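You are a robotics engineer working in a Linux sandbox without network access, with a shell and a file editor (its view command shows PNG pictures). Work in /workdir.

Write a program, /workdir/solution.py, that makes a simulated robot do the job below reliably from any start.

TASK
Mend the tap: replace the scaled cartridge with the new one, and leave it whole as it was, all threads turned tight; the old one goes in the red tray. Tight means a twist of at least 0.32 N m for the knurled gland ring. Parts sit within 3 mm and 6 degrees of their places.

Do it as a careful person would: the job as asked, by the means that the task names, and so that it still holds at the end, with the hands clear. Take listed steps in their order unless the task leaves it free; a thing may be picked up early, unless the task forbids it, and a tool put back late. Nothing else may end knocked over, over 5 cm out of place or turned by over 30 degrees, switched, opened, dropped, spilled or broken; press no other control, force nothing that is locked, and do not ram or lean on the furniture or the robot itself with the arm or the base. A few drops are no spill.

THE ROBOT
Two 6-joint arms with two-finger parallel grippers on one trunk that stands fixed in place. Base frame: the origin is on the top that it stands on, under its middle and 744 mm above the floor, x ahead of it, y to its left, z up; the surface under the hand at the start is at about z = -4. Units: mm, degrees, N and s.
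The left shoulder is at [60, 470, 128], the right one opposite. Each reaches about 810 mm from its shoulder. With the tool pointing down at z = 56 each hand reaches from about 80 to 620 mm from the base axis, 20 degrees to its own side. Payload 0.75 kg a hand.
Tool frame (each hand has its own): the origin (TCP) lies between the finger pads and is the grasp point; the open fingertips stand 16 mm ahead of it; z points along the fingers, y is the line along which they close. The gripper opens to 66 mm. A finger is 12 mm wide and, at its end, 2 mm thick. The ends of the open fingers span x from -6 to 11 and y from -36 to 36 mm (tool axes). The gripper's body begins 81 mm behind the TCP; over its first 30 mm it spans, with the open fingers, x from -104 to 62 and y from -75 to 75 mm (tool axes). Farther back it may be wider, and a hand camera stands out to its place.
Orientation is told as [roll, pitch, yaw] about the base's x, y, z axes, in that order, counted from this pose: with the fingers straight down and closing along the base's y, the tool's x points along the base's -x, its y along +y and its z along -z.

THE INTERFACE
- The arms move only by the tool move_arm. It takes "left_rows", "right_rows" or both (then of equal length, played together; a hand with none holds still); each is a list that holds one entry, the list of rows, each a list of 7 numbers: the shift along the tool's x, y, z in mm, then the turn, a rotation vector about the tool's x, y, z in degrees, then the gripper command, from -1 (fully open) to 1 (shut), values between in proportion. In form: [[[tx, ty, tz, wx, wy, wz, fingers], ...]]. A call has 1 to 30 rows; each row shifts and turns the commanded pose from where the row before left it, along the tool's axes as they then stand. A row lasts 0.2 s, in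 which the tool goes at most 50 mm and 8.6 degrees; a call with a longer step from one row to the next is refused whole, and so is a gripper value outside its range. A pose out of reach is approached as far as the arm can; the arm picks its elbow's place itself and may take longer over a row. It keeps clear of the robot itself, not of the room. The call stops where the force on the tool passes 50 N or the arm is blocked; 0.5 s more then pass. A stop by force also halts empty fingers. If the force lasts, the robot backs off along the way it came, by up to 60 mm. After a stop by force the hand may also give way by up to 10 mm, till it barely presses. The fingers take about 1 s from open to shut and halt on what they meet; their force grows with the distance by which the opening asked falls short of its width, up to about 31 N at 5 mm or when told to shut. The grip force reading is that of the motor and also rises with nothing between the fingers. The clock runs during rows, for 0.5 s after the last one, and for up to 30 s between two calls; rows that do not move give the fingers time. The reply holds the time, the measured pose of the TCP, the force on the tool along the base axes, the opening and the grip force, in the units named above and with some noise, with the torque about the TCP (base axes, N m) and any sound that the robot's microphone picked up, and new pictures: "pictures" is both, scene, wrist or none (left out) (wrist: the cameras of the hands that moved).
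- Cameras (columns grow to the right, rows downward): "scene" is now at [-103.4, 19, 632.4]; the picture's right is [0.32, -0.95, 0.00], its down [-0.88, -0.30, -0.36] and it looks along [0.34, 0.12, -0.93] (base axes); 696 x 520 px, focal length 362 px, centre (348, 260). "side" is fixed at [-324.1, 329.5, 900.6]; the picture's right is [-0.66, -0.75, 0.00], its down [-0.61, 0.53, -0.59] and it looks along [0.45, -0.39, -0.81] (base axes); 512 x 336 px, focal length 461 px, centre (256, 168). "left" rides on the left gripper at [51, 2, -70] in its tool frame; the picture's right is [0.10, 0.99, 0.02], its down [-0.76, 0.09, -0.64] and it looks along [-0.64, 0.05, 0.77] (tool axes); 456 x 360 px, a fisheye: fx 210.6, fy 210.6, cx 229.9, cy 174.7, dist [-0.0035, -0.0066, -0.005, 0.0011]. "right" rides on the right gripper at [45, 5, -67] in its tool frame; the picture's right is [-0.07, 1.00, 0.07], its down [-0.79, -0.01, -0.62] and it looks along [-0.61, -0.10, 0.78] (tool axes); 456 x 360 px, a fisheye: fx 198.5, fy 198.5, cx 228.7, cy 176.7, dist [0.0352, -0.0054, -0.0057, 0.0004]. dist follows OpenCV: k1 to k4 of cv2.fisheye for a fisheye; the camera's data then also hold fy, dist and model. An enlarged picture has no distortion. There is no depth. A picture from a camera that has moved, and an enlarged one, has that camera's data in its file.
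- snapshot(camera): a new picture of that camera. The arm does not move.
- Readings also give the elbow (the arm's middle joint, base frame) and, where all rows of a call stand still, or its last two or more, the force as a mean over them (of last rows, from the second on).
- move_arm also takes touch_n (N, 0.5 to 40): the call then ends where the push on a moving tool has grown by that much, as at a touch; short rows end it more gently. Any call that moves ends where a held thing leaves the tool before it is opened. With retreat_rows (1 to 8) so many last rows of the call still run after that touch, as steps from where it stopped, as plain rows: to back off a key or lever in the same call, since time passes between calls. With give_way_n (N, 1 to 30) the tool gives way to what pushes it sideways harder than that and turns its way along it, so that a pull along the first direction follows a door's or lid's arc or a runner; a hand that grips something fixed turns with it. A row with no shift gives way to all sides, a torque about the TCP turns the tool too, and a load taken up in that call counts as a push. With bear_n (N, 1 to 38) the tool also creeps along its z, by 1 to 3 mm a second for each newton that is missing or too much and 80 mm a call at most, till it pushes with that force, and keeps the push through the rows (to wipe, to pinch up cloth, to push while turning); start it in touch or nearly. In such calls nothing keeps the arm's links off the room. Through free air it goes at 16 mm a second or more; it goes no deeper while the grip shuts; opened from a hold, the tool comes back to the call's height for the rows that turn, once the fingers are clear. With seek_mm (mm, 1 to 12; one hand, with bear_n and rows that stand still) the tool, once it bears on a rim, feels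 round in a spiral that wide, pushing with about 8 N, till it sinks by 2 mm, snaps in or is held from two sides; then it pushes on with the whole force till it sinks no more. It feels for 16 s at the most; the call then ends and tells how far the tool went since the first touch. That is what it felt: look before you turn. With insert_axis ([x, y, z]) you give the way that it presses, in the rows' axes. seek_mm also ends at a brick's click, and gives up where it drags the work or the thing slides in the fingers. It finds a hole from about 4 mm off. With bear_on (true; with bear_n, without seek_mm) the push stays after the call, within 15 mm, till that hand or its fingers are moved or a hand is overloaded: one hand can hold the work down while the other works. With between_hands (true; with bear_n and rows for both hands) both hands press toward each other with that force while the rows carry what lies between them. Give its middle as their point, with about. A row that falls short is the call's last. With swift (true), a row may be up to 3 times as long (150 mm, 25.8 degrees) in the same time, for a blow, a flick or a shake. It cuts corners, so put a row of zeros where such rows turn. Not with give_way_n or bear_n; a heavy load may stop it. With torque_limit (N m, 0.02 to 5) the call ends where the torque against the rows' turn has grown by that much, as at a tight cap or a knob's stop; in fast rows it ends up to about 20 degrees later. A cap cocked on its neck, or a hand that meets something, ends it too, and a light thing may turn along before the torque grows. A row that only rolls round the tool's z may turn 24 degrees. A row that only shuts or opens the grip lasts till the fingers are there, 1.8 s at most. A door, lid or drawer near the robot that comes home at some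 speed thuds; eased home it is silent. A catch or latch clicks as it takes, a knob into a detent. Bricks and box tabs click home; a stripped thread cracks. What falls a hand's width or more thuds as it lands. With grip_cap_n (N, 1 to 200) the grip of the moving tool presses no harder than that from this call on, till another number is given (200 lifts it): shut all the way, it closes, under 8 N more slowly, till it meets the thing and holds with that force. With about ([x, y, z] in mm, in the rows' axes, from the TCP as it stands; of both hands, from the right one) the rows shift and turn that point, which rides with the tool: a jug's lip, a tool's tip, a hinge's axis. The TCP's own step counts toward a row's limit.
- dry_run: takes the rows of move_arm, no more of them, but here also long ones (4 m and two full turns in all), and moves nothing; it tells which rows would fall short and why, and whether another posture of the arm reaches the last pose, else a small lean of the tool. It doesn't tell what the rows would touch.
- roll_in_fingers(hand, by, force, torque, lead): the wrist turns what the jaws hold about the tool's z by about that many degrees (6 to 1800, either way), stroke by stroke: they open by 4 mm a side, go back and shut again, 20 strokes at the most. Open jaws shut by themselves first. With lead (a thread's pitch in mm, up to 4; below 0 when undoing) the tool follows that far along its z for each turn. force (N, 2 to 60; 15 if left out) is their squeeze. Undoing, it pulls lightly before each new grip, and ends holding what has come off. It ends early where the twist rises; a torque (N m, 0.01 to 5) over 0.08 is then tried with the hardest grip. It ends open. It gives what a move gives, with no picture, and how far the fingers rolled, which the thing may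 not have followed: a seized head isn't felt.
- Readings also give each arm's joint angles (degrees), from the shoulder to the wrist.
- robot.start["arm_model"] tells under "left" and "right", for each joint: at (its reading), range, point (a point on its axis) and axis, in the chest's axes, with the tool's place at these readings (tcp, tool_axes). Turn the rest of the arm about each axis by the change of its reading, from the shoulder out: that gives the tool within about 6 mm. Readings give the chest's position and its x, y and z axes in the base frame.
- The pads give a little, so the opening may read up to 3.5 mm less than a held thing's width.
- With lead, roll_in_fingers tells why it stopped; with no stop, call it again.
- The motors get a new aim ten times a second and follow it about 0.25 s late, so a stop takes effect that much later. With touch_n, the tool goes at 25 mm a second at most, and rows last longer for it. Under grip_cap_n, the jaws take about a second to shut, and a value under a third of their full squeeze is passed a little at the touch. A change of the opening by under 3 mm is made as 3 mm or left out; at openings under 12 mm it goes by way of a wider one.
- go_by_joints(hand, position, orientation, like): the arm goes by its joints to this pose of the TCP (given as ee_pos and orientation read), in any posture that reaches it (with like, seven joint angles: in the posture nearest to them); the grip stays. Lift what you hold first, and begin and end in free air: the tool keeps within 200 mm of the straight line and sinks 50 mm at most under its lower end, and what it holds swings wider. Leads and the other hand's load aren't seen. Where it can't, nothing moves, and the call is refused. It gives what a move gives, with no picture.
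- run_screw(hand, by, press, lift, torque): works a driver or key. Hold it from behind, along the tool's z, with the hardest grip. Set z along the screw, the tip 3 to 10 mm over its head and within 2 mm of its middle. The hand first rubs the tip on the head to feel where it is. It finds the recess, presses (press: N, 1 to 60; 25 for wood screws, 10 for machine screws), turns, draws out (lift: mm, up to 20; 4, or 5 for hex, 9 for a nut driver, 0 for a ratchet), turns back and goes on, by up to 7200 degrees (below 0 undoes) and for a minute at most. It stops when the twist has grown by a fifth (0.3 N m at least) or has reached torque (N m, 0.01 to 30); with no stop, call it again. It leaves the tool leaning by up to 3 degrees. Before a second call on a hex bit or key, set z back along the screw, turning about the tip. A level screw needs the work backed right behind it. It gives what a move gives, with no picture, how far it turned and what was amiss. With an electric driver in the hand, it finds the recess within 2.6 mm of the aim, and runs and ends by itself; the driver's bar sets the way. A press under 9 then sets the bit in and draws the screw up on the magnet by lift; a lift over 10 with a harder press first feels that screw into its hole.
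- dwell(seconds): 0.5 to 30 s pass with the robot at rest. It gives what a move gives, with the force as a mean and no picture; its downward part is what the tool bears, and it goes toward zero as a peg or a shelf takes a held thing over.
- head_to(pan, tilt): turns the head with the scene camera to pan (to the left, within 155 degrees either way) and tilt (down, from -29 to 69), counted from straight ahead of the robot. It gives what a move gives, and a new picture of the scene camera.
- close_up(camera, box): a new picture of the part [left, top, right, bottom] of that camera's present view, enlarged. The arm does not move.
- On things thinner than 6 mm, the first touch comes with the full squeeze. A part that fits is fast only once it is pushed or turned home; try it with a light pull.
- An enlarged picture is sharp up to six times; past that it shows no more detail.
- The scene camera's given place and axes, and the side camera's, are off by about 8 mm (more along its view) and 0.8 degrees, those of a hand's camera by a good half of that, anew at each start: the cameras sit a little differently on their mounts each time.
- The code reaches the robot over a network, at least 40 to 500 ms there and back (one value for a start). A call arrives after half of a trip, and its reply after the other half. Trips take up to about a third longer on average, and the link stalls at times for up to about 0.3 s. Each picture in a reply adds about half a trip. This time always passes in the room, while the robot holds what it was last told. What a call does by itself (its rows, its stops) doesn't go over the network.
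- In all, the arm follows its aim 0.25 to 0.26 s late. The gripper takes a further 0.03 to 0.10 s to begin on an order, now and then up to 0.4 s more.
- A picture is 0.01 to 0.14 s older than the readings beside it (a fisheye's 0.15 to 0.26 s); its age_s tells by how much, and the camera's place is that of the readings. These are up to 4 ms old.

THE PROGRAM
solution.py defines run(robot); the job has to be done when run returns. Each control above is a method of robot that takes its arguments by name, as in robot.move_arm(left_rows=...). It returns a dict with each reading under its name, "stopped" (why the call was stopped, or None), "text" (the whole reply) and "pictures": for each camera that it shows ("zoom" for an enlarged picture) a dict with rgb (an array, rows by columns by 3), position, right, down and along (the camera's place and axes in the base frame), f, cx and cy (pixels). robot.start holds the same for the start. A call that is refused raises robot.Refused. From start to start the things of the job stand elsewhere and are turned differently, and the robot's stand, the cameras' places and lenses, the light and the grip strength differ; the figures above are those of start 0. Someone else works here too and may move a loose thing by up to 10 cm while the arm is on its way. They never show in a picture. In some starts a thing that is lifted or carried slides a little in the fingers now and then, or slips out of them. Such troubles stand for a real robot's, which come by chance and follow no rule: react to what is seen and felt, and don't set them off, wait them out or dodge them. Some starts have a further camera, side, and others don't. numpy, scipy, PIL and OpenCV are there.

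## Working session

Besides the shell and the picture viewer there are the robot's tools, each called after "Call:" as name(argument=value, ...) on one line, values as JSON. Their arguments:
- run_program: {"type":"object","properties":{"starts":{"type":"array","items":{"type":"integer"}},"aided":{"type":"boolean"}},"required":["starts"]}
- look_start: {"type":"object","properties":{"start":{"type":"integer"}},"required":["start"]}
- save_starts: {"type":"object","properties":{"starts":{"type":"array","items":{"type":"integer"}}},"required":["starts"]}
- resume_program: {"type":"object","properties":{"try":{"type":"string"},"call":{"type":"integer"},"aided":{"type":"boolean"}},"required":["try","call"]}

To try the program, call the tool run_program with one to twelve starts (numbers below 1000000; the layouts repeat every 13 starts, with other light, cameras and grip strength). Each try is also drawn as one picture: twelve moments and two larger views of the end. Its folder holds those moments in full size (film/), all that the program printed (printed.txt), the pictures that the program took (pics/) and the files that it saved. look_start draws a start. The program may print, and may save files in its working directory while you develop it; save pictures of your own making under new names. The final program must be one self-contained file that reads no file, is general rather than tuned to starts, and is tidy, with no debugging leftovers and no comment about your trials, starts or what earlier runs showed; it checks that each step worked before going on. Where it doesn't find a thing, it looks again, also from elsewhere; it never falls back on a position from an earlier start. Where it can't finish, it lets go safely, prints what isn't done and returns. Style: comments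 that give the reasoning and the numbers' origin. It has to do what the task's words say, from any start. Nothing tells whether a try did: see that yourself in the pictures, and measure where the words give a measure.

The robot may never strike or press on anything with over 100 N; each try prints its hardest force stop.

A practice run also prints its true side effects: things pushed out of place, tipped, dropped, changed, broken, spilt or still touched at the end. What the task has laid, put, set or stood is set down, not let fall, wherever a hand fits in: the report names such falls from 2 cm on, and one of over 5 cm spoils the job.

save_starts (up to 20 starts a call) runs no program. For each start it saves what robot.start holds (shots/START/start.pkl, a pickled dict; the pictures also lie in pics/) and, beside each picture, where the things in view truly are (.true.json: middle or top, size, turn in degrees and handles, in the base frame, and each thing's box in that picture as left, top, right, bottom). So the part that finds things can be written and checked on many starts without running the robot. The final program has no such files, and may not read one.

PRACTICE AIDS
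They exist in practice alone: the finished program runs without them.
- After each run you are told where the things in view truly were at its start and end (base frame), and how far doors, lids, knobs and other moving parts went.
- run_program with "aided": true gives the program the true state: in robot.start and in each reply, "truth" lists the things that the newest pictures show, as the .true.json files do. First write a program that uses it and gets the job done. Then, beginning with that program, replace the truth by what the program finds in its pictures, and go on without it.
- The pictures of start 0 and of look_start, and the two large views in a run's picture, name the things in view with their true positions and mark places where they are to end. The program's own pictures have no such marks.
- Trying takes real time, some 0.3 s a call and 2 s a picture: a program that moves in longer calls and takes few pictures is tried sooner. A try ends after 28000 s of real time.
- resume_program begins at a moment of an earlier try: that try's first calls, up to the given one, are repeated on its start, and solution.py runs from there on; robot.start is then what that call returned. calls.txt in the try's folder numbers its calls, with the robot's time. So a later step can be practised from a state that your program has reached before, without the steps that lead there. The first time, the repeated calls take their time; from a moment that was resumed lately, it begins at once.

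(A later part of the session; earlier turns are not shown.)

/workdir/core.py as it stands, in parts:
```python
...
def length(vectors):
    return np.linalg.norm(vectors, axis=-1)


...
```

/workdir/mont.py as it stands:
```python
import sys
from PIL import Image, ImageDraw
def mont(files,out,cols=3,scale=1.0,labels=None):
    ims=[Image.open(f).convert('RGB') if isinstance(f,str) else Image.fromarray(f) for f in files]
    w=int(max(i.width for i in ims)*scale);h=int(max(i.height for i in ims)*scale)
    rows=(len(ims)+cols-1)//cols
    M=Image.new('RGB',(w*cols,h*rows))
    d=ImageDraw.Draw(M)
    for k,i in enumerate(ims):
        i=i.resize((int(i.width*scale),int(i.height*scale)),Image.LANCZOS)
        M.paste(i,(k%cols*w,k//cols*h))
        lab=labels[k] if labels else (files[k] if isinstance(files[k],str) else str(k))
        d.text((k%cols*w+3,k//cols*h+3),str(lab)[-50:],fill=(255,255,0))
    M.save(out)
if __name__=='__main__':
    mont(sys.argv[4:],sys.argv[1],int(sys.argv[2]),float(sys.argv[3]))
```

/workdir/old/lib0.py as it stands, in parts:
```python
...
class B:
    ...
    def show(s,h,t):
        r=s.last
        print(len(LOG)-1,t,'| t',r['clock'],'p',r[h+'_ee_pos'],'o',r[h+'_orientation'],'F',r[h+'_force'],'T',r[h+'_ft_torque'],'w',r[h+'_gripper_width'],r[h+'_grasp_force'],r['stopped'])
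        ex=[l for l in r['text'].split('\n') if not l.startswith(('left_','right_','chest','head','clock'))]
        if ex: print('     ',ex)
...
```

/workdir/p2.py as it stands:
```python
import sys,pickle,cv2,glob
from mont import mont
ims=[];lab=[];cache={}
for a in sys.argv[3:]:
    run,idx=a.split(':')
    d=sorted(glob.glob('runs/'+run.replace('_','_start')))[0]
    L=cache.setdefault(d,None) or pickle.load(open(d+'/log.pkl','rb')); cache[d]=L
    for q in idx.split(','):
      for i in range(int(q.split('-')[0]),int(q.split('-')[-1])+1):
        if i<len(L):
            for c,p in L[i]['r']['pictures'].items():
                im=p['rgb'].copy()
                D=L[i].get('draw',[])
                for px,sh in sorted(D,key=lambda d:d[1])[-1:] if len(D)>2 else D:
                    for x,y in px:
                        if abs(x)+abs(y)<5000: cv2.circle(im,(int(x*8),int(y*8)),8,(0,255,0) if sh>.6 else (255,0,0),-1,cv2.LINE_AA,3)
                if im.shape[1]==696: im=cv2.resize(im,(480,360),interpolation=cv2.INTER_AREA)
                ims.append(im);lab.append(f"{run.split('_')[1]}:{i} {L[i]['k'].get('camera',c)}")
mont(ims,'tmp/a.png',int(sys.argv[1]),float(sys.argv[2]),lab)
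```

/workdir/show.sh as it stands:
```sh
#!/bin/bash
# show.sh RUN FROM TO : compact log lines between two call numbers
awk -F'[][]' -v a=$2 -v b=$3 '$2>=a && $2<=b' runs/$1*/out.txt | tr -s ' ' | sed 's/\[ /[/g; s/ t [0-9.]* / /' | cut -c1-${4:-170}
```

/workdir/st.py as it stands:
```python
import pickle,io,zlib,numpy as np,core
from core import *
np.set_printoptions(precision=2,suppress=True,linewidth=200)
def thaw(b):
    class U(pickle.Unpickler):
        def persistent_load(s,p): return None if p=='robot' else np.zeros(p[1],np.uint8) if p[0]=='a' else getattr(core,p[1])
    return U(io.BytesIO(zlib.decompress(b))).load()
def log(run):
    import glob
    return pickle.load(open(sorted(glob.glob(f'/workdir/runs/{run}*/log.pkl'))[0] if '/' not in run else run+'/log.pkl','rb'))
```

```bash
cd /workdir && grep "=====" runs/030_start114/out.txt | tr '\n' ' '; echo; grep "flange at" runs/030_start114/out.txt | tr '\n' ' '; n=$(grep "===== loosen" runs/030_start114/out.txt | tr -dc 0-9); echo; ./show.sh 030_start114 $n $((n+36)) 150; for s in 104 105 107 108 109 110 112 113 116; do echo -n "$s: "; grep "flange at" runs/030_start$s/out.txt | cut -d' ' -f4 | tr '\n' ' '; grep -h " w 1[78]" runs/030_start$s/out.txt | head -1 | sed 's/.* w / w /'; done
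```

```text
[0] ===== look_round [25] ===== pull_knob [63] ===== undo_ring [178] ===== loosen_old 
[205] flange at 0.82 [227] flange at 0.82 [249] flange at 0.71 [269] flange at 1.01 [290] flange at 0.91 [312] flange at 0.71 [332] flange at 0.9 [351] flange at 1.01 [369] flange at 1.1 [388] flange at 0.79 
[178] r [25. -194.6 181.9] [-0.2 0.3 97.4] F [0.2 -0.2 -11.1] Tz -0.01 w 59.8 0.0
[178] TRUTH blue:[187, -228, 7] y-136 t0 knurled:[24, -192, 3] y-74 t0 new:[98, -253, 26] y-66 t0
[178] ===== loosen_old
[179] r [25.8 -194.5 182.2] [-0.4 0.3 97.4] F [1.4 0.7 -9.1] Tz 0.0 w 65.8 0.1
[181] r [140.9 -105.4 181.3] [0. 0.3 77.4] F [-4. -13.6 -5.5] Tz -0.01 w 65.8 0.0
[182] fit sight_tap share 1.0 moved [0.32 0.35 0.08] [-0.14 0.03 -0.08]
[183] r [140.5 -104.5 114.9] [0. 0.1 77.7] F [1.1 3.8 7.2] Tz 0.04 w 65.8 0.0
[184] r [140.8 -104.4 114.5] [-0.1 -0. 77.2] F [4.4 12.4 4. ] Tz 0.01 w 65.8 0.0
[185] r [139.7 -105. 113.4] [0.1 0.2 77.7] F [2.4 13. 2.3] Tz 0.0 w 65.8 0.1
[186] r [140.1 -105.3 113.2] [0. 0.2 77.3] F [2.4 9.7 0.8] Tz -0.01 w 17.0 33.6
[187] r [140.3 -104.9 117.7] [-0.1 0.5 77.4] F [-0.6 -3.6 -11. ] Tz 0.0 w 17.2 33.5
[188] r [139.7 -106.8 128.1] [-0.1 -1. 77.4] F [-1.3 -14.8 -8.1] Tz 0.02 w 17.2 33.1
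[189] r [140.3 -105.6 127.8] [-0.1 -0. 77.3] F [-3.2 -14. -4.6] Tz -0.01 w 17.2 32.9
[190] r [140.1 -105.6 127.9] [-0.2 -0. 77.3] F [-0.6 -3.8 -0.3] Tz -0.01 w 17.2 32.9
[191] r [140. -105.6 127.9] [-0.2 -0. 77.3] F [-2.1 -6.5 -2.4] Tz 0.0 w 23.2 0.1
[192] r [140.1 -103.9 127. ] [-0.1 -0.3 77.4] F [-1.2 -0.3 4.5] Tz -0.01 w 23.2 0.0
[193] r [139.6 -106.5 124. ] [-0.2 0.1 77.6] F [0.3 7.9 3.8] Tz -0.01 w 23.2 0.0
[194] r [139.8 -105.8 122.2] [-0.2 0.2 77.6] F [-2.4 -8. 1.8] Tz 0.02 w 23.2 0.0
[195] r [140.1 -105.1 121.4] [-0.2 -0.1 77.6] F [0.3 6.7 5.4] Tz 0.02 w 23.2 0.0
[196] r [140.1 -105. 120.3] [-0.2 -0.2 77.6] F [-0.4 4.5 6.7] Tz 0.03 w 23.2 0.0
[197] r [140.4 -105.1 119.3] [-0.2 -0.4 77.6] F [-0.7 4.7 8. ] Tz -0.01 w 23.2 0.0
[198] r [140.4 -105.1 118.8] [-0.2 -0.3 77.6] F [0.4 -0.6 5.8] Tz 0.03 w 23.2 0.1
[199] r [140.4 -105.1 117.1] [0.1 -0.1 77.7] F [0.5 4.6 8. ] Tz 0.03 w 23.2 0.1
[200] r [140.3 -105.2 115.4] [-0.1 -0.3 77.2] F [1.7 6.1 7.1] Tz 0.0 w 23.2 0.0
[201] r [140.3 -105.5 113.6] [-0.1 -0. 77.2] F [-2.1 -10. -0.5] Tz 0.01 w 23.2 0.0
[202] r [140.2 -105.2 113.6] [-0.1 -0.1 77.2] F [0.5 2.8 6.4] Tz 0.01 w 23.2 0.0
[203] r [140.3 -105.1 112.2] [-0.1 -0.1 77.2] F [0.6 4.4 7.3] Tz 0.03 w 23.2 0.2
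[204] r [140.3 -105.1 112.2] [-0.1 -0.1 77.2] F [0.9 4.2 7.4] Tz 0.02 w 23.2 0.4
[205] r [140.2 -105.4 111.9] [-0.1 -0.2 77.2] F [2.4 10.9 17.7] Tz -0.01 w 23.2 0.0
[205] flange at 0.82
[205] TRUTH scaled:[139, -105, 93] y-92 t0 blue:[187, -228, 7] y-136 t0 knurled:[24, -192, 3] y-74 t0 new:[98, -253, 26] y-66 t0
[206] r [140.4 -104.9 114.6] [-0. -0.1 77.3] F [-3.4 -12.2 -4.4] Tz -0.04 w 23.2 0.0
[207] r [140.4 -104.8 114.6] [0.1 -0.1 77.4] F [-1.2 -3.9 0.5] Tz 0.05 w 17.2 33.0
[208] r [140.4 -104.7 119.6] [0.1 0.3 77.4] F [-0.5 -2.7 -11.1] Tz -0.02 w 17.2 33.1
[209] r [140.2 -106.3 129.3] [0. -1. 77.4] F [-3.1 -14.1 -6.7] Tz -0.02 w 17.2 32.4
[210] r [140.4 -105.2 129.3] [0.1 -0.2 77.3] F [-0.8 -15.8 -3.8] Tz 0.02 w 17.2 33.1
[211] r [140.4 -105.3 129.3] [0.1 -0.2 77.3] F [-1.5 -8.8 -4.3] Tz 0.04 w 17.2 32.8
[212] r [140.2 -105.3 129.3] [0.1 -0.2 77.3] F [-2. -9.3 -4.5] Tz 0.0 w 23.2 0.1
[213] r [140.1 -104.6 128. ] [0.1 -0.2 77.3] F [0.8 -1.4 2.7] Tz 0.04 w 23.2 0.1
[214] r [139.9 -105.3 126.7] [0.1 -0. 77.3] F [1.7 5.9 6.3] Tz 0.01 w 23.2 0.5
104: 12.4 14.2 13.7  w 18.5 31.9
105: 7.62 15.72 20.45  w 17.8 33.1
107: 10.74 16.12  w 17.9 32.9
108: 16.71  w 18.2 32.6
109: 6.08 13.76 18.27  w 17.9 32.9
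110: 7.95 15.43 10.45 14.73 14.43  w 17.5 33.2
112: 5.05 10.66 15.82 -3.67  w 17.2 32.7
113: 12.8 20.44  w 17.4 32.5
116: 10.66 16.25  w 18.1 30.9
```

View /workdir/runs/030_start106/film.png

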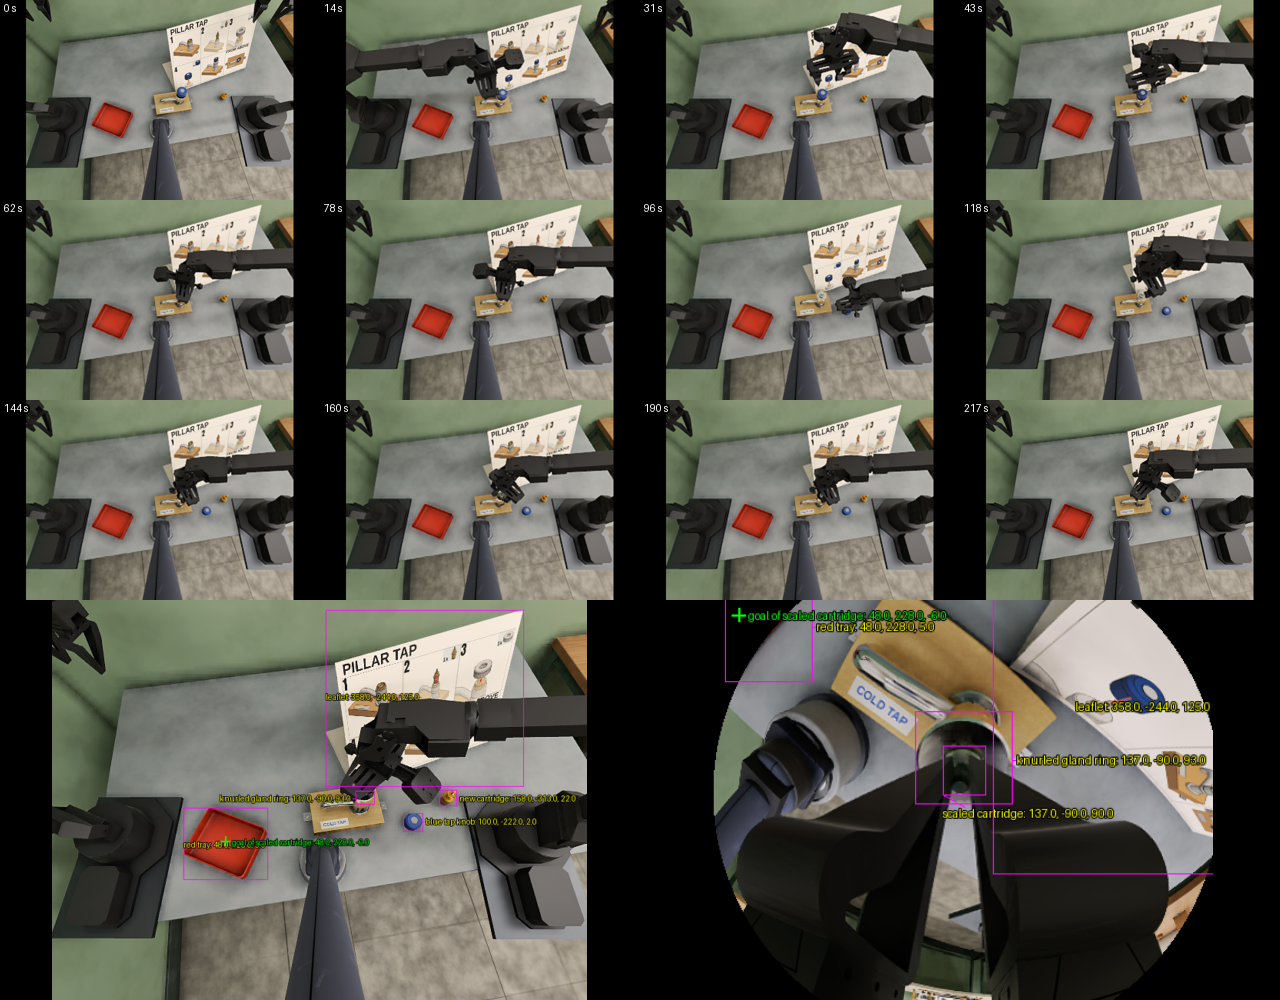

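```bash
cd /workdir && ./show.sh 030_start114 63 178 150 | awk 'NR%2==0' | tail -48; grep -h SEE runs/030_start114/out.txt | tr -s ' '
```

```text
[84] r [140.2 -108.8 104.2] [-0.1 -0.2 -72.1] F [-1.6 -6.7 -4.2] Tz 0.04 w 59.1 0.1
[86] r [139.7 -107.4 104.2] [0. 0. -72.6] F [-1.8 -9.9 -2.1] Tz -0.01 w 43.5 33.6
[88] r [139.9 -107.7 105.5] [-0. 0. -131.] F [-2.7 -12.1 -0.2] Tz 0.02 w 43.5 33.0
[90] r [140.6 -108.2 105.3] [0.2 0.1 -131.3] F [-1.9 -11.4 -5.2] Tz -0.01 w 59.6 0.0
[92] r [139.9 -107.6 105.5] [0. -0. -70.3] F [-0.5 -6.7 1. ] Tz 0.0 w 43.9 32.4
[94] r [139.8 -107.5 106.6] [-0.1 0.1 -131.2] F [-1.8 -4.6 -0.4] Tz -0.03 w 43.7 31.6
[96] r [139.9 -107.5 106.8] [-0.1 0.1 -131.3] F [-2.5 -9. -17.9] Tz -0.03 w 43.7 31.6
[98] r [139.8 -107.5 106.7] [-0.1 0.1 -131.3] F [-1.7 -8. -1.9] Tz -0.02 w 43.7 32.5
[100] r [139.6 -107.9 106.7] [-0.2 0.1 -70.2] F [-0.7 -3.1 -0.7] Tz 0.06 w 59.8 0.1
[102] r [139.8 -107.8 106.8] [-0. 0.1 -51.3] F [-0.6 -4.2 3. ] Tz -0.05 w 44.2 32.8
[104] r [140.1 -107.5 108.6] [0.1 -0. -131.2] F [-1.8 -7.3 -7.6] Tz 0.02 w 44.2 32.9
[106] r [139.9 -108. 109.1] [0.1 -0.2 -131.4] F [0.8 1.2 -9.5] Tz 0.0 w 44.2 33.0
[108] r [139.6 -108.2 107.3] [0.1 0.1 -131.2] F [0.7 0.8 -1. ] Tz -0.03 w 44.2 32.5
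[110] r [139.3 -107.9 107.3] [0. 0.1 -70.3] F [1.3 1.6 1. ] Tz -0.03 w 59.1 0.0
[112] r [139.7 -107. 108.9] [0. 0.1 -72.6] F [-0.6 -5.9 0.1] Tz -0.04 w 43.7 33.1
[114] r [140.3 -107.5 109.8] [0.1 -0. -131.6] F [-0.7 -8.5 0.5] Tz -0.02 w 43.7 32.9
[116] r [140.7 -107.2 110.8] [0.2 -0. -131.7] F [1.4 2.4 -2.8] Tz 0.0 w 43.7 32.7
[118] r [140.8 -107.3 112.9] [0.2 -0.1 -131.7] F [1.3 2.7 -8.1] Tz -0.02 w 43.7 32.7
[120] r [140.2 -106.8 111. ] [0.2 0.2 -131.7] F [-1.3 -5.1 -1.9] Tz -0.02 w 43.7 32.2
[122] r [140. -106.9 110.9] [0.1 0.1 -69.8] F [-1.4 -3.9 -2.3] Tz 0.06 w 59.8 0.1
[124] r [140.3 -107.5 108.8] [0. 0.2 -72.6] F [-1.4 -0.5 0. ] Tz 0.04 w 43.9 32.9
[126] r [139.9 -108.1 108.7] [-0.1 -0. -131.2] F [-0.4 3.5 0.4] Tz 0.02 w 43.9 33.4
[128] r [140.1 -107.6 112.1] [0.1 -0.1 -131.5] F [-0.4 -5.7 -9.6] Tz -0.01 w 43.9 33.2
[130] r [140. -108.3 112.2] [0.2 -0.3 -131.5] F [0.1 1.8 -8. ] Tz 0.02 w 43.9 32.6
[132] r [139.9 -108.1 109.6] [-0.1 -0.1 -131.4] F [-2.1 -9.9 -6.8] Tz -0.02 w 43.9 32.8
[134] r [139.4 -108.4 109.5] [-0.2 -0. -70.5] F [-0.4 -3.5 -1.6] Tz 0.03 w 59.1 0.0
[136] r [139.7 -108.1 109.5] [-0.2 0.1 -51.2] F [-0.1 1.3 1.7] Tz -0.08 w 44.2 33.1
[138] r [140.2 -108. 111.3] [-0.1 -0.2 -131.7] F [-0.9 -4.4 -7.6] Tz 0.02 w 44.2 32.5
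[140] r [140.2 -107.8 112.3] [-0. -0.3 -131.6] F [-0.1 -1.9 -10.2] Tz -0.04 w 44.2 32.9
[142] r [140. -107.6 109.9] [-0.2 -0.1 -131.6] F [0.4 5.7 5.3] Tz 0.03 w 44.2 33.0
[144] r [140. -108.4 109.8] [-0. -0.2 -131.6] F [-3.4 -9.9 -5.1] Tz 0.02 w 59.1 0.1
[146] r [139.8 -108.4 109.8] [-0.2 -0.1 -71.1] F [-1.4 -4.1 -0.2] Tz 0.06 w 43.7 32.6
[148] r [139.8 -108. 110. ] [-0.2 -0.2 -131. ] F [-1.2 -3. -0.7] Tz 0.03 w 43.7 33.0
[150] r [139.5 -108.7 112.2] [0.1 -0.5 -131.2] F [-0.2 0.9 -5.7] Tz 0.05 w 43.7 32.7
[152] r [139.8 -106.5 114.3] [-0.2 -0.2 -131.2] F [-1.4 -2.7 -9.9] Tz 0.0 w 43.7 32.6
[154] r [139.9 -108.6 114.2] [0.2 -0.6 -131.1] F [0.9 1. -7.4] Tz -0.05 w 43.7 33.0
[156] r [139.5 -107.5 117.2] [-0.1 -0.3 -131.4] F [-0.3 -0.9 -8.8] Tz 0.02 w 43.7 33.1
[158] r [139.8 -107.9 120.4] [0.1 -0.6 -131.3] F [2.7 6.5 -5.1] Tz 0.0 w 43.7 32.8
[160] r [139.7 -108.1 121.7] [0.1 -0.5 -131.3] F [0.6 1.4 -7.9] Tz 0.0 w 43.7 32.6
[162] r [140. -107.6 126.8] [-0.2 -0.4 -131.3] F [-1.3 -3.3 -9.2] Tz -0.05 w 43.7 32.1
[164] r [140. -105.4 176.6] [-0. -0.6 -131.6] F [0.5 -2. -11. ] Tz -0.03 w 43.7 33.0
[167] r [25.1 -193.2 182.1] [-0.3 0.3 97.3] F [-0.4 14.2 3.3] Tz 0.06 w 43.7 32.8
[169] SEE the gland ring share 0.87 moved [0.12 -0.01 -0.18] [0.1 -0.04] centre [25.2 -194. 21.6] tilt 0.2 ([25.0, -192.0, 21.0], 1)
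[171] r [24.6 -194.1 20. ] [-0.1 0.6 97.2] F [-0.4 4. 6.3] Tz 0.02 w 43.7 32.0
[173] r [24.4 -193.1 19. ] [-0.1 0.4 97.5] F [0.4 1.6 5.2] Tz -0.06 w 43.7 32.4
[175] r [24.2 -194. 17.1] [-0.2 0.6 97.5] F [-1. 3.7 6.1] Tz 0.0 w 43.7 32.5
[177] r [24.2 -194.4 17.1] [-0.3 0.7 97.4] F [1.2 -1.7 -4.3] Tz -0.05 w 59.8 0.0
[178] TRUTH blue:[187, -228, 7] y-136 t0 knurled:[24, -192, 3] y-74 t0 new:[98, -253, 26] y-66 t0
[50] SEE the knob share 0.87 moved [0.52 0.09 0.57] [-0.03 -0.48] centre [ 139.7 -106.7 172.9] tilt 0.5 ([139.0, -103.0, 172.0], 0)
[54] SEE the knob share 0.9 moved [ 0.03 0.03 -0.15] [0.06 0.12] centre [ 186.4 -231.2 26.9] tilt 0.3 ([187.0, -228.0, 26.0], 0)
[165] SEE the gland ring share 0.81 moved [ 0.34 0.13 -0.63] [ 0.12 -0.59] centre [ 140.2 -105.4 164.5] tilt 1.2 ([139.0, -101.0, 164.0], 1)
[169] SEE the gland ring share 0.87 moved [ 0.12 -0.01 -0.18] [ 0.1 -0.04] centre [ 25.2 -194. 21.6] tilt 0.2 ([25.0, -192.0, 21.0], 1)
```

```bash
cd /workdir && for s in 109 107 108 116; do a=$(grep "===== insert" runs/030_start$s/out.txt | tr -dc 0-9); b=$(grep "===== screw" runs/030_start$s/out.txt | tr -dc 0-9); echo "## $s $a $b"; ./show.sh 030_start$s $a $b 200 | sed -n '/left/,$p' | awk '/\] [rl] \[/{gsub(/[][]/,""); printf "%s/%s ", $5, $12; next}{print "\n" $0}' | grep -v "=====" | cut -c1-600; done; grep -h "SEE the new" runs/030_start109/out.txt | tr -s ' ' | tail -4
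```

```text
## 109 237 315

[273] left 2.04
134.6/10.6 134.5/7.3 134.4/12.6 134.4/15.7 133.1/18.2 131.3/15.1 129.9/23.7 129.9/19.3 129.8/24.7 129.1/25.2 127.7/26.5 126.4/21.5 126.2/21.6 
[286] left 17.0
126.2/12.4 125.6/18. 125.4/6.8 125.4/14.7 125.3/9.3 125.2/9.9 125.2/18. 125.2/23.5 125.1/25.6 124.8/31.1 123.7/28.5 122.9/31.9 
[298] left 13.68
123./11.4 122.2/17.8 122.2/1.1 122.1/4.8 122./19.3 122./15.7 122./22.5 121.9/20.9 121.8/19.8 121.7/29.3 121.4/26.7 121.3/28.9 
[310] left 12.07
121.5/15.3 120.9/18.2 121./-9.8 120.9/1.7 180.2/-8.9 
[315] TRUTH scaled:[178, 261, 28] y-84 t0 blue:[144, -154, 5] y-141 t0 knurled:[47, -139, 1] y-175 t0 new:[121, -21, 104] y-110 t2

## 107 224 302

[256] left -0.55
137.4/7.8 134.4/3.5 131.8/7.2 129.8/4.9 127./5.8 124.5/7.9 122.6/5.1 122.3/8.2 122.3/9.3 122.2/10.6 121.8/15.7 121.4/18.7 120.9/19.5 120./24.5 119.4/27.2 119.4/38.7 119.4/39.3 
[273] left 3.01
119.3/19.7 119.5/19.5 119.4/8. 119.4/17.7 119.4/20.5 119.4/21.3 119.4/22.4 119.4/28.4 119.4/28.4 119.4/26.3 119.4/28.3 119.4/36.4 
[285] left 3.01
119.3/19.8 119.2/20.1 119.2/9.8 119.2/14.8 119.2/20.5 119.2/23.6 119.2/18.6 119.2/22.5 119.2/23.9 119.2/31.3 119.2/33.5 119.2/36.4 
[297] left 2.83
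119.1/20.1 119.3/20.9 119.4/-8.1 119.5/2. 182.6/-8.2 
[302] TRUTH scaled:[80, 188, 35] y-101 t0 blue:[9, -139, 12] y-76 t0 knurled:[126, -181, 8] y85 t0 new:[119, -39, 101] y-112 t1

## 108 197 287

[240] left -0.26
127.7/7.4 126.1/5.6 124.7/7. 122.3/1.8 121.4/7.4 117./5.9 113.6/2. 111.9/10.6 111.9/10.2 111.7/14.3 111.1/18.3 111.1/22.9 111.1/23.8 111./30.3 110.9/32.7 110.3/26.9 110.3/31.8 110.1/33.3 
[258] left 3.56
110.3/14. 110.2/19.3 110.2/7.1 110.2/7.4 110.2/12.7 110.4/15.8 110.4/18.6 110.4/28.1 110.3/26.4 110.3/29.2 110.3/32. 110./35.2 
[270] left 3.39
110.1/16.3 109.8/19.7 109.7/7.4 109.8/10.4 109.8/16.6 109.8/20.5 109.7/21.3 109.7/22.2 109.7/25.1 109.6/24.8 109.6/26.4 109.6/32.3 
[282] left 3.05
109.9/16.4 109.9/20.3 110./-1. 110.2/-0.2 174.7/-9.4 
[287] TRUTH scaled:[109, 203, 27] y-85 t0 blue:[171, -233, 3] y-143 t0 knurled:[58, -234, -1] y153 t0 new:[114, -109, 93] y-130 t1

## 116 202 260

[236] left -0.12
141.4/8.6 139.5/11.4 137.7/11.9 135.1/12.6 133.4/9.7 132.6/11.8 130.4/13.2 128.8/13.2 126.9/12.4 125.1/12.5 124./14.9 123.1/19.3 122.9/19.4 122.7/19.3 120.9/21.8 120.2/26.7 120.2/26.3 120.2/27.3 120.1/30. 120.1/37.5 120.1/35.5 
[257] left 1.39
120.2/-4.5 120.8/0. 180.3/-8. 
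[260] TRUTH scaled:[123, 156, 36] y-87 t0 blue:[58, -242, 12] y-46 t0 knurled:[179, -251, 8] y-88 t0 new:[128, -121, 102] y-98 t0

[249] SEE the new cartridge share 0.76 moved [ 0.66 -0.08 1.13] [ 0.1 -0.97] centre [ 33.1 -245.7 25.4] tilt 1.0 ([36.0, -243.0, 24.0], 0)
[252] SEE the new cartridge share 0.77 moved [ 0.56 -0.23 1.24] [-0.36 -1.5 ] centre [ 33.1 -245.3 37.6] tilt 1.8 ([36.0, -243.0, 36.0], 0)
[257] SEE the new cartridge share 0.58 moved [-1.49 -0.13 -0.48] [0.03 1.89] centre [114.7 -22.1 155.5] tilt 2.4 ([123.0, -21.0, 155.0], 2)
[263] SEE the new cartridge share 0.69 moved [1.25 0.62 0.83] [ 0.61 -1.97] centre [113. -20.7 127.5] tilt 1.9 ([121.0, -20.0, 126.0], 0)
```

```bash
cd /workdir && ./show.sh 030_start109 256 313 130 | awk 'NR<8 || NR%3==0'; a=$(grep "===== loosen" runs/030_start109/out.txt | tr -dc 0-9); ./show.sh 030_start109 $a $((a+16)) 130; tail -2 runs/030_start109/out.txt | tr -s ' '; rm tmp/a.png; python3 p2.py 3 1 030_109:256,257,263
```

```text
[256] fit sight_tap share 0.87 moved [0.45 0.17 1.11] [-0.14 0.19 -0.08]
[257] SEE the new cartridge share 0.58 moved [-1.49 -0.13 -0.48] [0.03 1.89] centre [114.7 -22.1 155.5] tilt 2.4 ([123.0, -21.0, 1
[258] r [114.4 -17.8 140.6] [0.5 0.7 83. ] F [3.4 18.4 2.4] Tz -0.02 w 17.8 32.5
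[259] r [113. -18.9 140.8] [0.5 0.4 83.1] F [3.9 20.3 2.8] Tz 0.05 w 17.8 33.0
[260] r [113.1 -19.5 140.6] [0.5 0.4 83.1] F [0. 0.6 -9.3] Tz -0.07 w 17.8 32.5
[261] r [114.3 -18.5 146.2] [0.1 -0.2 83.2] F [0.6 4.5 -5.9] Tz -0.01 w 17.8 33.0
[262] r [113.4 -18.8 146.7] [0.4 -0.2 83.1] F [2.8 18.8 2. ] Tz 0.01 w 17.8 33.1
[264] r [113.4 -19.4 144.2] [0.3 -0.2 83.1] F [1.6 9.8 -0.9] Tz 0.02 w 17.8 33.1
[267] r [113.6 -19.4 139.2] [0.3 -0.2 83.2] F [1. 10.5 4.1] Tz 0.02 w 17.8 32.6
[270] r [113.8 -19.3 136.1] [0.3 -0.4 83.2] F [1.1 11.1 11.2] Tz 0.04 w 17.8 32.9
[273] r [113.5 -19.3 134.6] [0.3 -0.4 83.2] F [1.1 5.6 12.6] Tz 0.05 w 17.8 32.9
[275] r [113.4 -19.1 134.5] [0.3 -0.6 83.2] F [-1.2 -2. 7.3] Tz 0.01 w 17.8 32.9
[278] r [113.3 -19. 133.1] [-0.2 -0.7 83.4] F [-1.5 9.7 18.2] Tz 0.02 w 17.8 32.6
[281] r [113.9 -19.6 129.9] [-0.3 -0.6 83.5] F [-2. 2.4 19.3] Tz -0.03 w 17.8 32.8
[284] r [113.7 -20. 127.7] [-0.7 -0.7 83.6] F [-2.1 7.8 26.5] Tz -0.02 w 17.8 32.7
[286] left 17.0
[289] r [114.3 -20.9 125.4] [0.2 -0.2 83.4] F [0. -7.3 6.8] Tz 0.07 w 17.8 32.8
[292] r [114.3 -20.5 125.2] [0. -0.3 83.3] F [-3.6 -15.6 9.9] Tz -0.03 w 17.8 33.5
[295] r [114. -20.3 125.1] [-0.5 -0.4 83.3] F [-2.6 2.8 25.6] Tz 0.02 w 17.8 33.1
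[298] r [113.5 -20.4 122.9] [-0.9 -0.6 84. ] F [-2.6 7. 31.9] Tz 0.01 w 17.8 33.4
[300] r [113. -21.4 122.2] [-1.3 -0.2 84.1] F [2. 15.3 17.8] Tz 0.02 w 17.8 33.3
[303] r [113.7 -20.6 122. ] [-0.1 -0.3 83.4] F [0.4 4.4 19.3] Tz 0.1 w 17.8 33.6
[306] r [113.7 -20.3 121.9] [-0.4 -0.4 83.4] F [-2.6 -2.5 20.9] Tz 0.03 w 17.8 32.8
[309] r [113.8 -20.3 121.4] [-0.7 -0.5 83.6] F [-3.2 -0.8 26.7] Tz 0.0 w 17.8 33.2
[311] r [113.5 -20.2 121.5] [-1.2 -0.5 83.7] F [1.6 13.5 15.3] Tz 0.01 w 17.8 33.4
[158] r [44.4 -141.3 179.9] [0.2 0.7 127.7] F [-1.1 1.7 -6.7] Tz -0.05 w 60.1 0.1
[158] TRUTH blue:[144, -154, 5] y-141 t0 knurled:[47, -139, 1] y-175 t0 new:[36, -243, 24] y-102 t0
[158] ===== loosen_old
[159] r [44.3 -141.3 181.1] [0.1 0.6 127.7] F [-1.6 6.6 -1.6] Tz -0.01 w 66.0 0.1
[161] r [116.6 -19.4 177.4] [0.1 0. 82.6] F [-4.1 -16.9 -6.7] Tz 0.0 w 66.0 0.1
[162] fit sight_tap share 0.95 moved [0.19 0.52 0.26] [-0.28 0.17 0. ]
[163] r [116.6 -19.1 111.1] [0. 0.4 83. ] F [0.5 3.3 6.1] Tz -0.02 w 66.0 0.1
[164] r [116.8 -19.4 110.2] [-0.1 0.3 82.6] F [3.1 14.3 0.9] Tz 0.05 w 66.0 0.0
[165] r [116.3 -19.3 110.2] [-0.1 0.3 82.5] F [0.8 2.8 -4.7] Tz 0.01 w 66.0 0.0
[166] r [116.4 -18.7 110.7] [-0.1 0.1 82.9] F [3.1 15.7 0. ] Tz -0.01 w 66.0 0.0
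[167] r [117. -18.7 111. ] [0.2 0.2 82.9] F [1.6 14. -2.1] Tz -0.08 w 66.0 0.1
[168] r [116.7 -19.7 111.6] [0.1 0.3 82.6] F [3.2 12.2 0.5] Tz 0.05 w 17.9 32.9
[169] r [116.5 -21.1 112.8] [0.1 0.7 82.6] F [-2.5 -10.4 -19.6] Tz -0.18 w 17.9 32.7
[170] r [116.6 -21.8 120.2] [0.1 0.1 83. ] F [-3.1 -19.6 -20.5] Tz -0.06 w 17.9 33.0
[171] r [116.5 -21.3 120.1] [-0.1 0.7 82.8] F [-3.5 -22.4 -5.5] Tz 0.06 w 17.9 33.0
[172] r [116.5 -21.3 120.2] [-0.2 0.7 82.8] F [-1.7 -14.1 -9.3] Tz 0.03 w 17.9 33.0
[173] r [116.1 -21.4 120.3] [-0.1 0.8 82.7] F [-2. -11.7 -6.2] Tz -0.03 w 23.9 0.2
[174] r [116.5 -18.5 119.3] [-0.1 -0.1 82.8] F [1.3 7.8 1.9] Tz 0.02 w 23.9 0.0
[492] survey [113.52 -21.12 -7.1 ] 100.03 [-2.08 10.42 7.26 -0.29 0.08 -0.55] [-0.2 -2.83 -1.04 -0.13 -0.14 -0.03] [ 0.39 0.02 0.19 -0.26 2.71 1.57] [-0.85 0.33 -3.41 0.42 -0.23 -0.1 ] [ 2.38 0.48 -0.25 -3.36 -0.74 1.11]
[492] cpu 7.49
```

View /workdir/tmp/a.png

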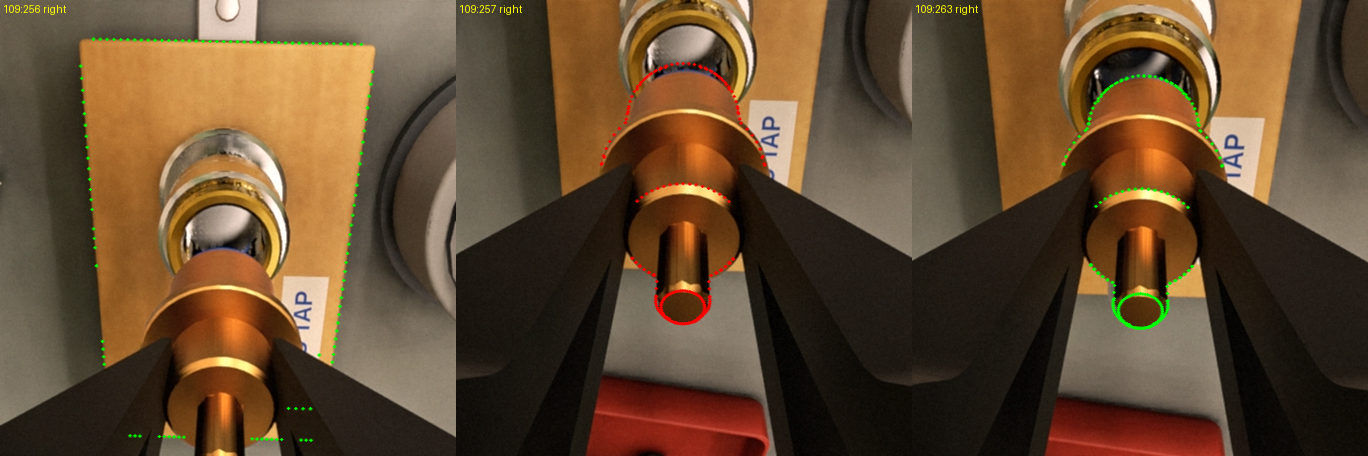

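```bash
cd /workdir && cat > zf.sh <<'E'
#!/bin/bash
# zf.sh RUN FROM TO : height/force pairs
./show.sh $1 $2 $3 260 | awk '/\] [rl] \[/{gsub(/[][]/,""); printf "%s/%d ", $5, $12; if(NF>17){for(i=18;i<=NF&&i<30;i++)printf "%s ",$i}; next}/TRUTH|fit /{next}{printf "\n%s\n", substr($0,1,150)}'; echo
E
chmod +x zf.sh; for s in 104 107 108 110 113 116; do a=$(grep "===== loosen" runs/030_start$s/out.txt | tr -dc 0-9); echo -n "## $s $(tail -2 runs/030_start$s/out.txt | head -1 | sed 's/.*survey \[[^]]*\] \([0-9.]*\).*/\1/') "; ./zf.sh 030_start$s $((a+6)) $((a+16)); done; for s in 107 108 109 116; do grep TRUTH runs/030_start$s/out.txt | sed -n '3p;$p' | cut -c1-170; done; grep TRUTH runs/028_start7/out.txt | sed -n '3p;$p' | cut -c1-170
```

```text
## 104 103.31 118.4/-1 118.5/0 118.5/0 122.9/-8 134.3/-9 134.3/-6 134.3/-8 134.3/-3 133.5/4 132.1/5 131./8 
## 107 100.77 120.5/-5 122./-1 126.7/-13 135.8/-9 135.8/-4 135.8/-5 135.8/4 134.7/-3 132.9/4 132.9/6 131.4/6 
## 108 102.48 111.1/1 111./-6 111./-2 111.5/-7 112.3/-1 116.7/-11 128.5/-5 128.7/-3 128.8/0 128.8/-1 128.6/2 
## 110 98.73 109.4/2 110.9/-18 118.2/-15 118.3/-2 118.3/-5 118.5/-3 117.6/7 116.8/6 116.8/9 116.4/7 
[155] flange at 7.95
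119.5/-3 
## 113 97.84 115.5/-3 115.5/-1 115.7/0 118.3/-20 127.8/-16 128.4/-6 128.3/-2 128.3/-1 126.8/5 126.7/4 125.1/4 
## 116 102.9 122.7/0 123.1/-2 123.7/0 127.1/-12 138.2/-6 138.1/-1 138.1/5 138.1/-1 135.7/2 134.1/6 133.4/7 
[150] TRUTH blue:[9, -139, 12] y-76 t0 knurled:[126, -181, 8] y85 t0 new:[49, -226, 31] y-108 t0
[446] TRUTH scaled:[80, 188, 35] y-101 t0 blue:[118, -39, 131] y-79 t0 knurled:[119, -40, 98] y169 t0 new:[118, -39, 100] y-112 t0
[143] TRUTH blue:[171, -233, 3] y-143 t0 knurled:[58, -234, -1] y153 t0 new:[5, -339, 23] y-99 t0
[433] TRUTH scaled:[109, 203, 27] y-85 t0 blue:[114, -108, 122] y-91 t0 knurled:[114, -108, 90] y-130 t0 new:[114, -109, 93] y-130 t0
[158] TRUTH blue:[144, -154, 5] y-141 t0 knurled:[47, -139, 1] y-175 t0 new:[36, -243, 24] y-102 t0
[492] TRUTH scaled:[178, 261, 28] y-84 t0 blue:[122, -20, 132] y-106 t1 knurled:[121, -21, 100] y51 t1 new:[122, -21, 103] y-111 t1
[121] TRUTH blue:[58, -242, 12] y-46 t0 knurled:[179, -251, 8] y-88 t0 new:[127, -345, 32] y-115 t0
[400] TRUTH scaled:[123, 156, 36] y-87 t0 blue:[128, -121, 133] y-92 t0 knurled:[128, -122, 99] y-39 t0 new:[128, -121, 102] y-98 t0
[175] TRUTH scaled:[130, -107, 116] y-90 t5 blue:[190, -230, 9] y-138 t0 knurled:[74, -233, 4] y-137 t0 new:[145, -345, 28] y-105 t0
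[424] TRUTH scaled:[187, 110, 32] y-79 t0 blue:[131, -104, 140] y-85 t1 knurled:[131, -105, 107] y134 t1 new:[131, -104, 110] y-83 t1
```

```bash
cd /workdir && cat > q.py <<'E'
from st import *
L=log('030_start110')
for e in L[-9:]:
    r=e['r']
    if 'left_joint angles' in r: print(e['n'], r['left_joint angles'], r['left_elbow'], r['left_ee_pos'], r['left_orientation'], r['stopped'])
for s in (104,105,106,107,108,109,110,112,113,114,116):
    L=log(f'030_start{s}')
    seen={}
    for i,e in enumerate(L):
        for t in e['r'].get('truth') or []:
            if 'new' in t['name'] or 'tray' in t['name']:
                c=tuple(t.get('centre') or t.get('top'))
                l=seen.setdefault(t['name'][:3],[])
                if not l or length(np.array(c)-l[-1][1])>4: l.append((i,c))
    j2=min(min(e['r'][k+'_joint angles'][1] for k in('left','right')) for e in L if 'left_joint angles' in e['r'])
    print(s,{k:v[:2] for k,v in seen.items()},j2)
E
python3 q.py | sed 's/\.0//g'; cat tune2.py; rm tmp/a.png; python3 mont.py tmp/a.png 2 1 runs/030_start110/film/11*.png runs/030_start113/film/11*.png
```

```text
move_arm [85.8, 30.1, 0, 68.9, -2.2, 50, -0.6] [74.9, 269.1, 358.1] [109.5, -129.2, 140] [2.9, -31, -88.1] None
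move_arm [85.8, 30.1, 0, 69.4, -2.2, 49.6, -0.6] [74.9, 269.1, 358.1] [109.5, -128.5, 136.7] [2.8, -30.8, -88.1] None
move_arm [85.8, 30.1, 0, 69.4, -1.9, 49.4, -0.6] [74.9, 269.1, 358.1] [108.8, -129.2, 137.2] [2.5, -31.1, -87.9] None
move_arm [85.7, 30.1, 0, 68.5, -2, 49, -0.7] [74.9, 269.1, 358.1] [110.8, -133.6, 144] [2.8, -32.3, -88] None
move_arm [85.7, 30.1, 0, 63.5, -1.8, 54.8, -1] [74.9, 267.9, 357.9] [110.8, -134.1, 168.8] [2.7, -31.6, -88] None
move_arm [85.7, 30.1, 0, 62.2, -1.7, 56, -1] [74.9, 267.9, 357.9] [110.9, -134.5, 175.1] [2.6, -31.6, -87.9] None
move_arm [84.8, -37.2, 0, 140.4, -1.4, 38.4, -1.6] [48.1, 603.8, 403] [88.6, 189, 178.4] [2.9, -38.5, -88.2] stopped in row 16 (left hand): the arm was blocked (upper arm on something outside); the commanded pose is now the measured one
104 {'new': [(0, (110, -191, 28))], 'red': [(0, (151, 264, 0)), (0, (151, 264, 11))]} -29.5
105 {'new': [(0, (67, -342, 23))], 'red': [(0, (142, 188, -4)), (1, (142, 188, 7))]} -24.4
106 {'new': [(0, (158, -313, 22))], 'red': [(0, (48, 228, -6)), (1, (48, 228, 5))]} -22.2
107 {'new': [(0, (49, -226, 31)), (240, (49, -225, 45))], 'red': [(0, (80, 187, 4)), (0, (80, 187, 15))]} -22.5
108 {'new': [(0, (5, -339, 23)), (217, (5, -338, 36))], 'red': [(0, (110, 204, -5)), (1, (110, 204, 6))]} -43.3
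109 {'new': [(0, (36, -243, 24)), (251, (36, -243, 36))], 'red': [(0, (176, 265, -4)), (0, (176, 265, 7))]} -25.1
110 {'new': [(0, (140, -357, 21))], 'red': [(0, (92, 191, -5)), (1, (92, 191, 6))]} -37.2
112 {'new': [(0, (141, -292, 24))], 'red': [(0, (80, 201, -3)), (1, (80, 201, 9))]} -25.1
113 {'new': [(0, (63, -52, 26))], 'red': [(0, (248, 371, -1)), (0, (248, 371, 11))]} -24
114 {'new': [(0, (98, -253, 26))], 'red': [(0, (125, 226, -1)), (1, (125, 226, 11))]} -26.6
116 {'new': [(0, (127, -345, 32)), (216, (127, -343, 43))], 'red': [(0, (128, 156, 3)), (1, (128, 156, 14))]} -42.1
from tune import *
import sys
name=sys.argv[1]
def make(p,scale):
    if name=='knob': pr=[(p[0],0),(p[0],15),(p[6],15),(p[6],p[1]),(p[2],p[3]),(8.3,25)];mk=[(p[4],p[5])]
    if name=='ring': pr=[(p[4],p[5]),(p[4],p[0]),(p[1],p[2])];mk=[(p[3],p[2])]
    if name in('new','scaled'): pr=[(p[0],0),(p[1],2),(p[1],p[2]),(p[9],p[2]),(p[9],p[3]),(p[4],p[3]),(p[4],p[5]),(p[6],p[5]),(p[6],p[7]),(p[8],p[10])];mk=[(p[8],p[10]),(p[4],p[5])]
    return Part('',None,scale,pr,mk,0,(1,1))
p=np.array({'knob':[19.3,19.8,16,23.8,8.5,24.3,20],'ring':[14.7,21.5,16.2,10,22.8,0]}.get(name,[11.3,12,29.5,32,9,46.2,3.8,62,2.8,15,63]))
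D=[]
for l,pic,P,hid,e,t in views(name):
    part=make(p,e['scale']);F=inverse(P)@pic.frame
    F=shift_onto(pic,pic.rgb,part.edges(pic,F,hid),F,grid(*[np.arange(-6,6.1,.5)]*2,[0]),3)
    D.append([l,pic,P,hid,e,t,F])
p0=p.copy()
for it in range(5):
    A=np.eye(len(p))*3;b=(p0-p)*3
    for d in D:
        l,pic,P,hid,e,t,F=d;part=make(p,e['scale'])
        sp=np.array([3,3,.01,.05,.05,.01])
        F,inf,sh=fit_edges(pic,pic.rgb,lambda f:part.edges(pic,f,hid),F,sp,(6,4,3) if it==0 else (4,));d[6]=F
        Q=pic.frame@inverse(F)
        if it==4: print(l,e['k']['camera'],round(e['scale'],3),round(sh,2),Q[:3,3]-P[:3,3],turn_vector(Q),t['tilt'],'z %.1f'%((Q[2,3]-e['tap'][2,3])/e['scale']))
        if sh<.4: continue
        pts,tg=part.edges(pic,F,hid);px,nm=edge_normals(pic,pts,tg,F);fo,st=nearby_edges(pic.rgb,px,nm,4)
        r=((fo-px)*nm).sum(1);w=(st>.025)/(1+r**2)
        rz=np.c_[length(pts[:,:2]),pts[:,2]];allr=np.vstack([part.profile,part.marks])
        k=length(rz[:,None]-allr).argmin(1);onrim=length(rz-allr[k])<1e-6
        k=np.where(onrim,k,abs(rz[:,:1]-allr[:,0]).argmin(1))
        J=[]
        for j in range(len(p)):
            q=make(p+.01*np.eye(len(p))[j],e['scale']);dd=(np.vstack([q.profile,q.marks])-allr)[k]
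            J.append(((pic.pixels(pts+np.c_[unit(pts[:,:2])*dd[:,:1],dd[:,1]*onrim],F)-px)*nm).sum(1)/.01)
        J=np.array(J).T;K=np.array([((pic.pixels(pts,nudge(.01*a)@F)-px)*nm).sum(1)/.01 for a in np.eye(6)]).T
        M=np.diag(w)-(K*w[:,None])@np.linalg.inv(K.T*w@K+np.diag(1/sp**2))@(K.T*w)
        A+=J.T@M@J;b+=J.T@M@r
    p=p+np.linalg.solve(A,b);print(p)
mont([draw(d[1],d[1].pixels(make(p,d[4]['scale']).edges(d[1],d[6],d[3])[0],d[6])) for d in D],'tmp/a.png',5,.6,[d[0] for d in D])
```

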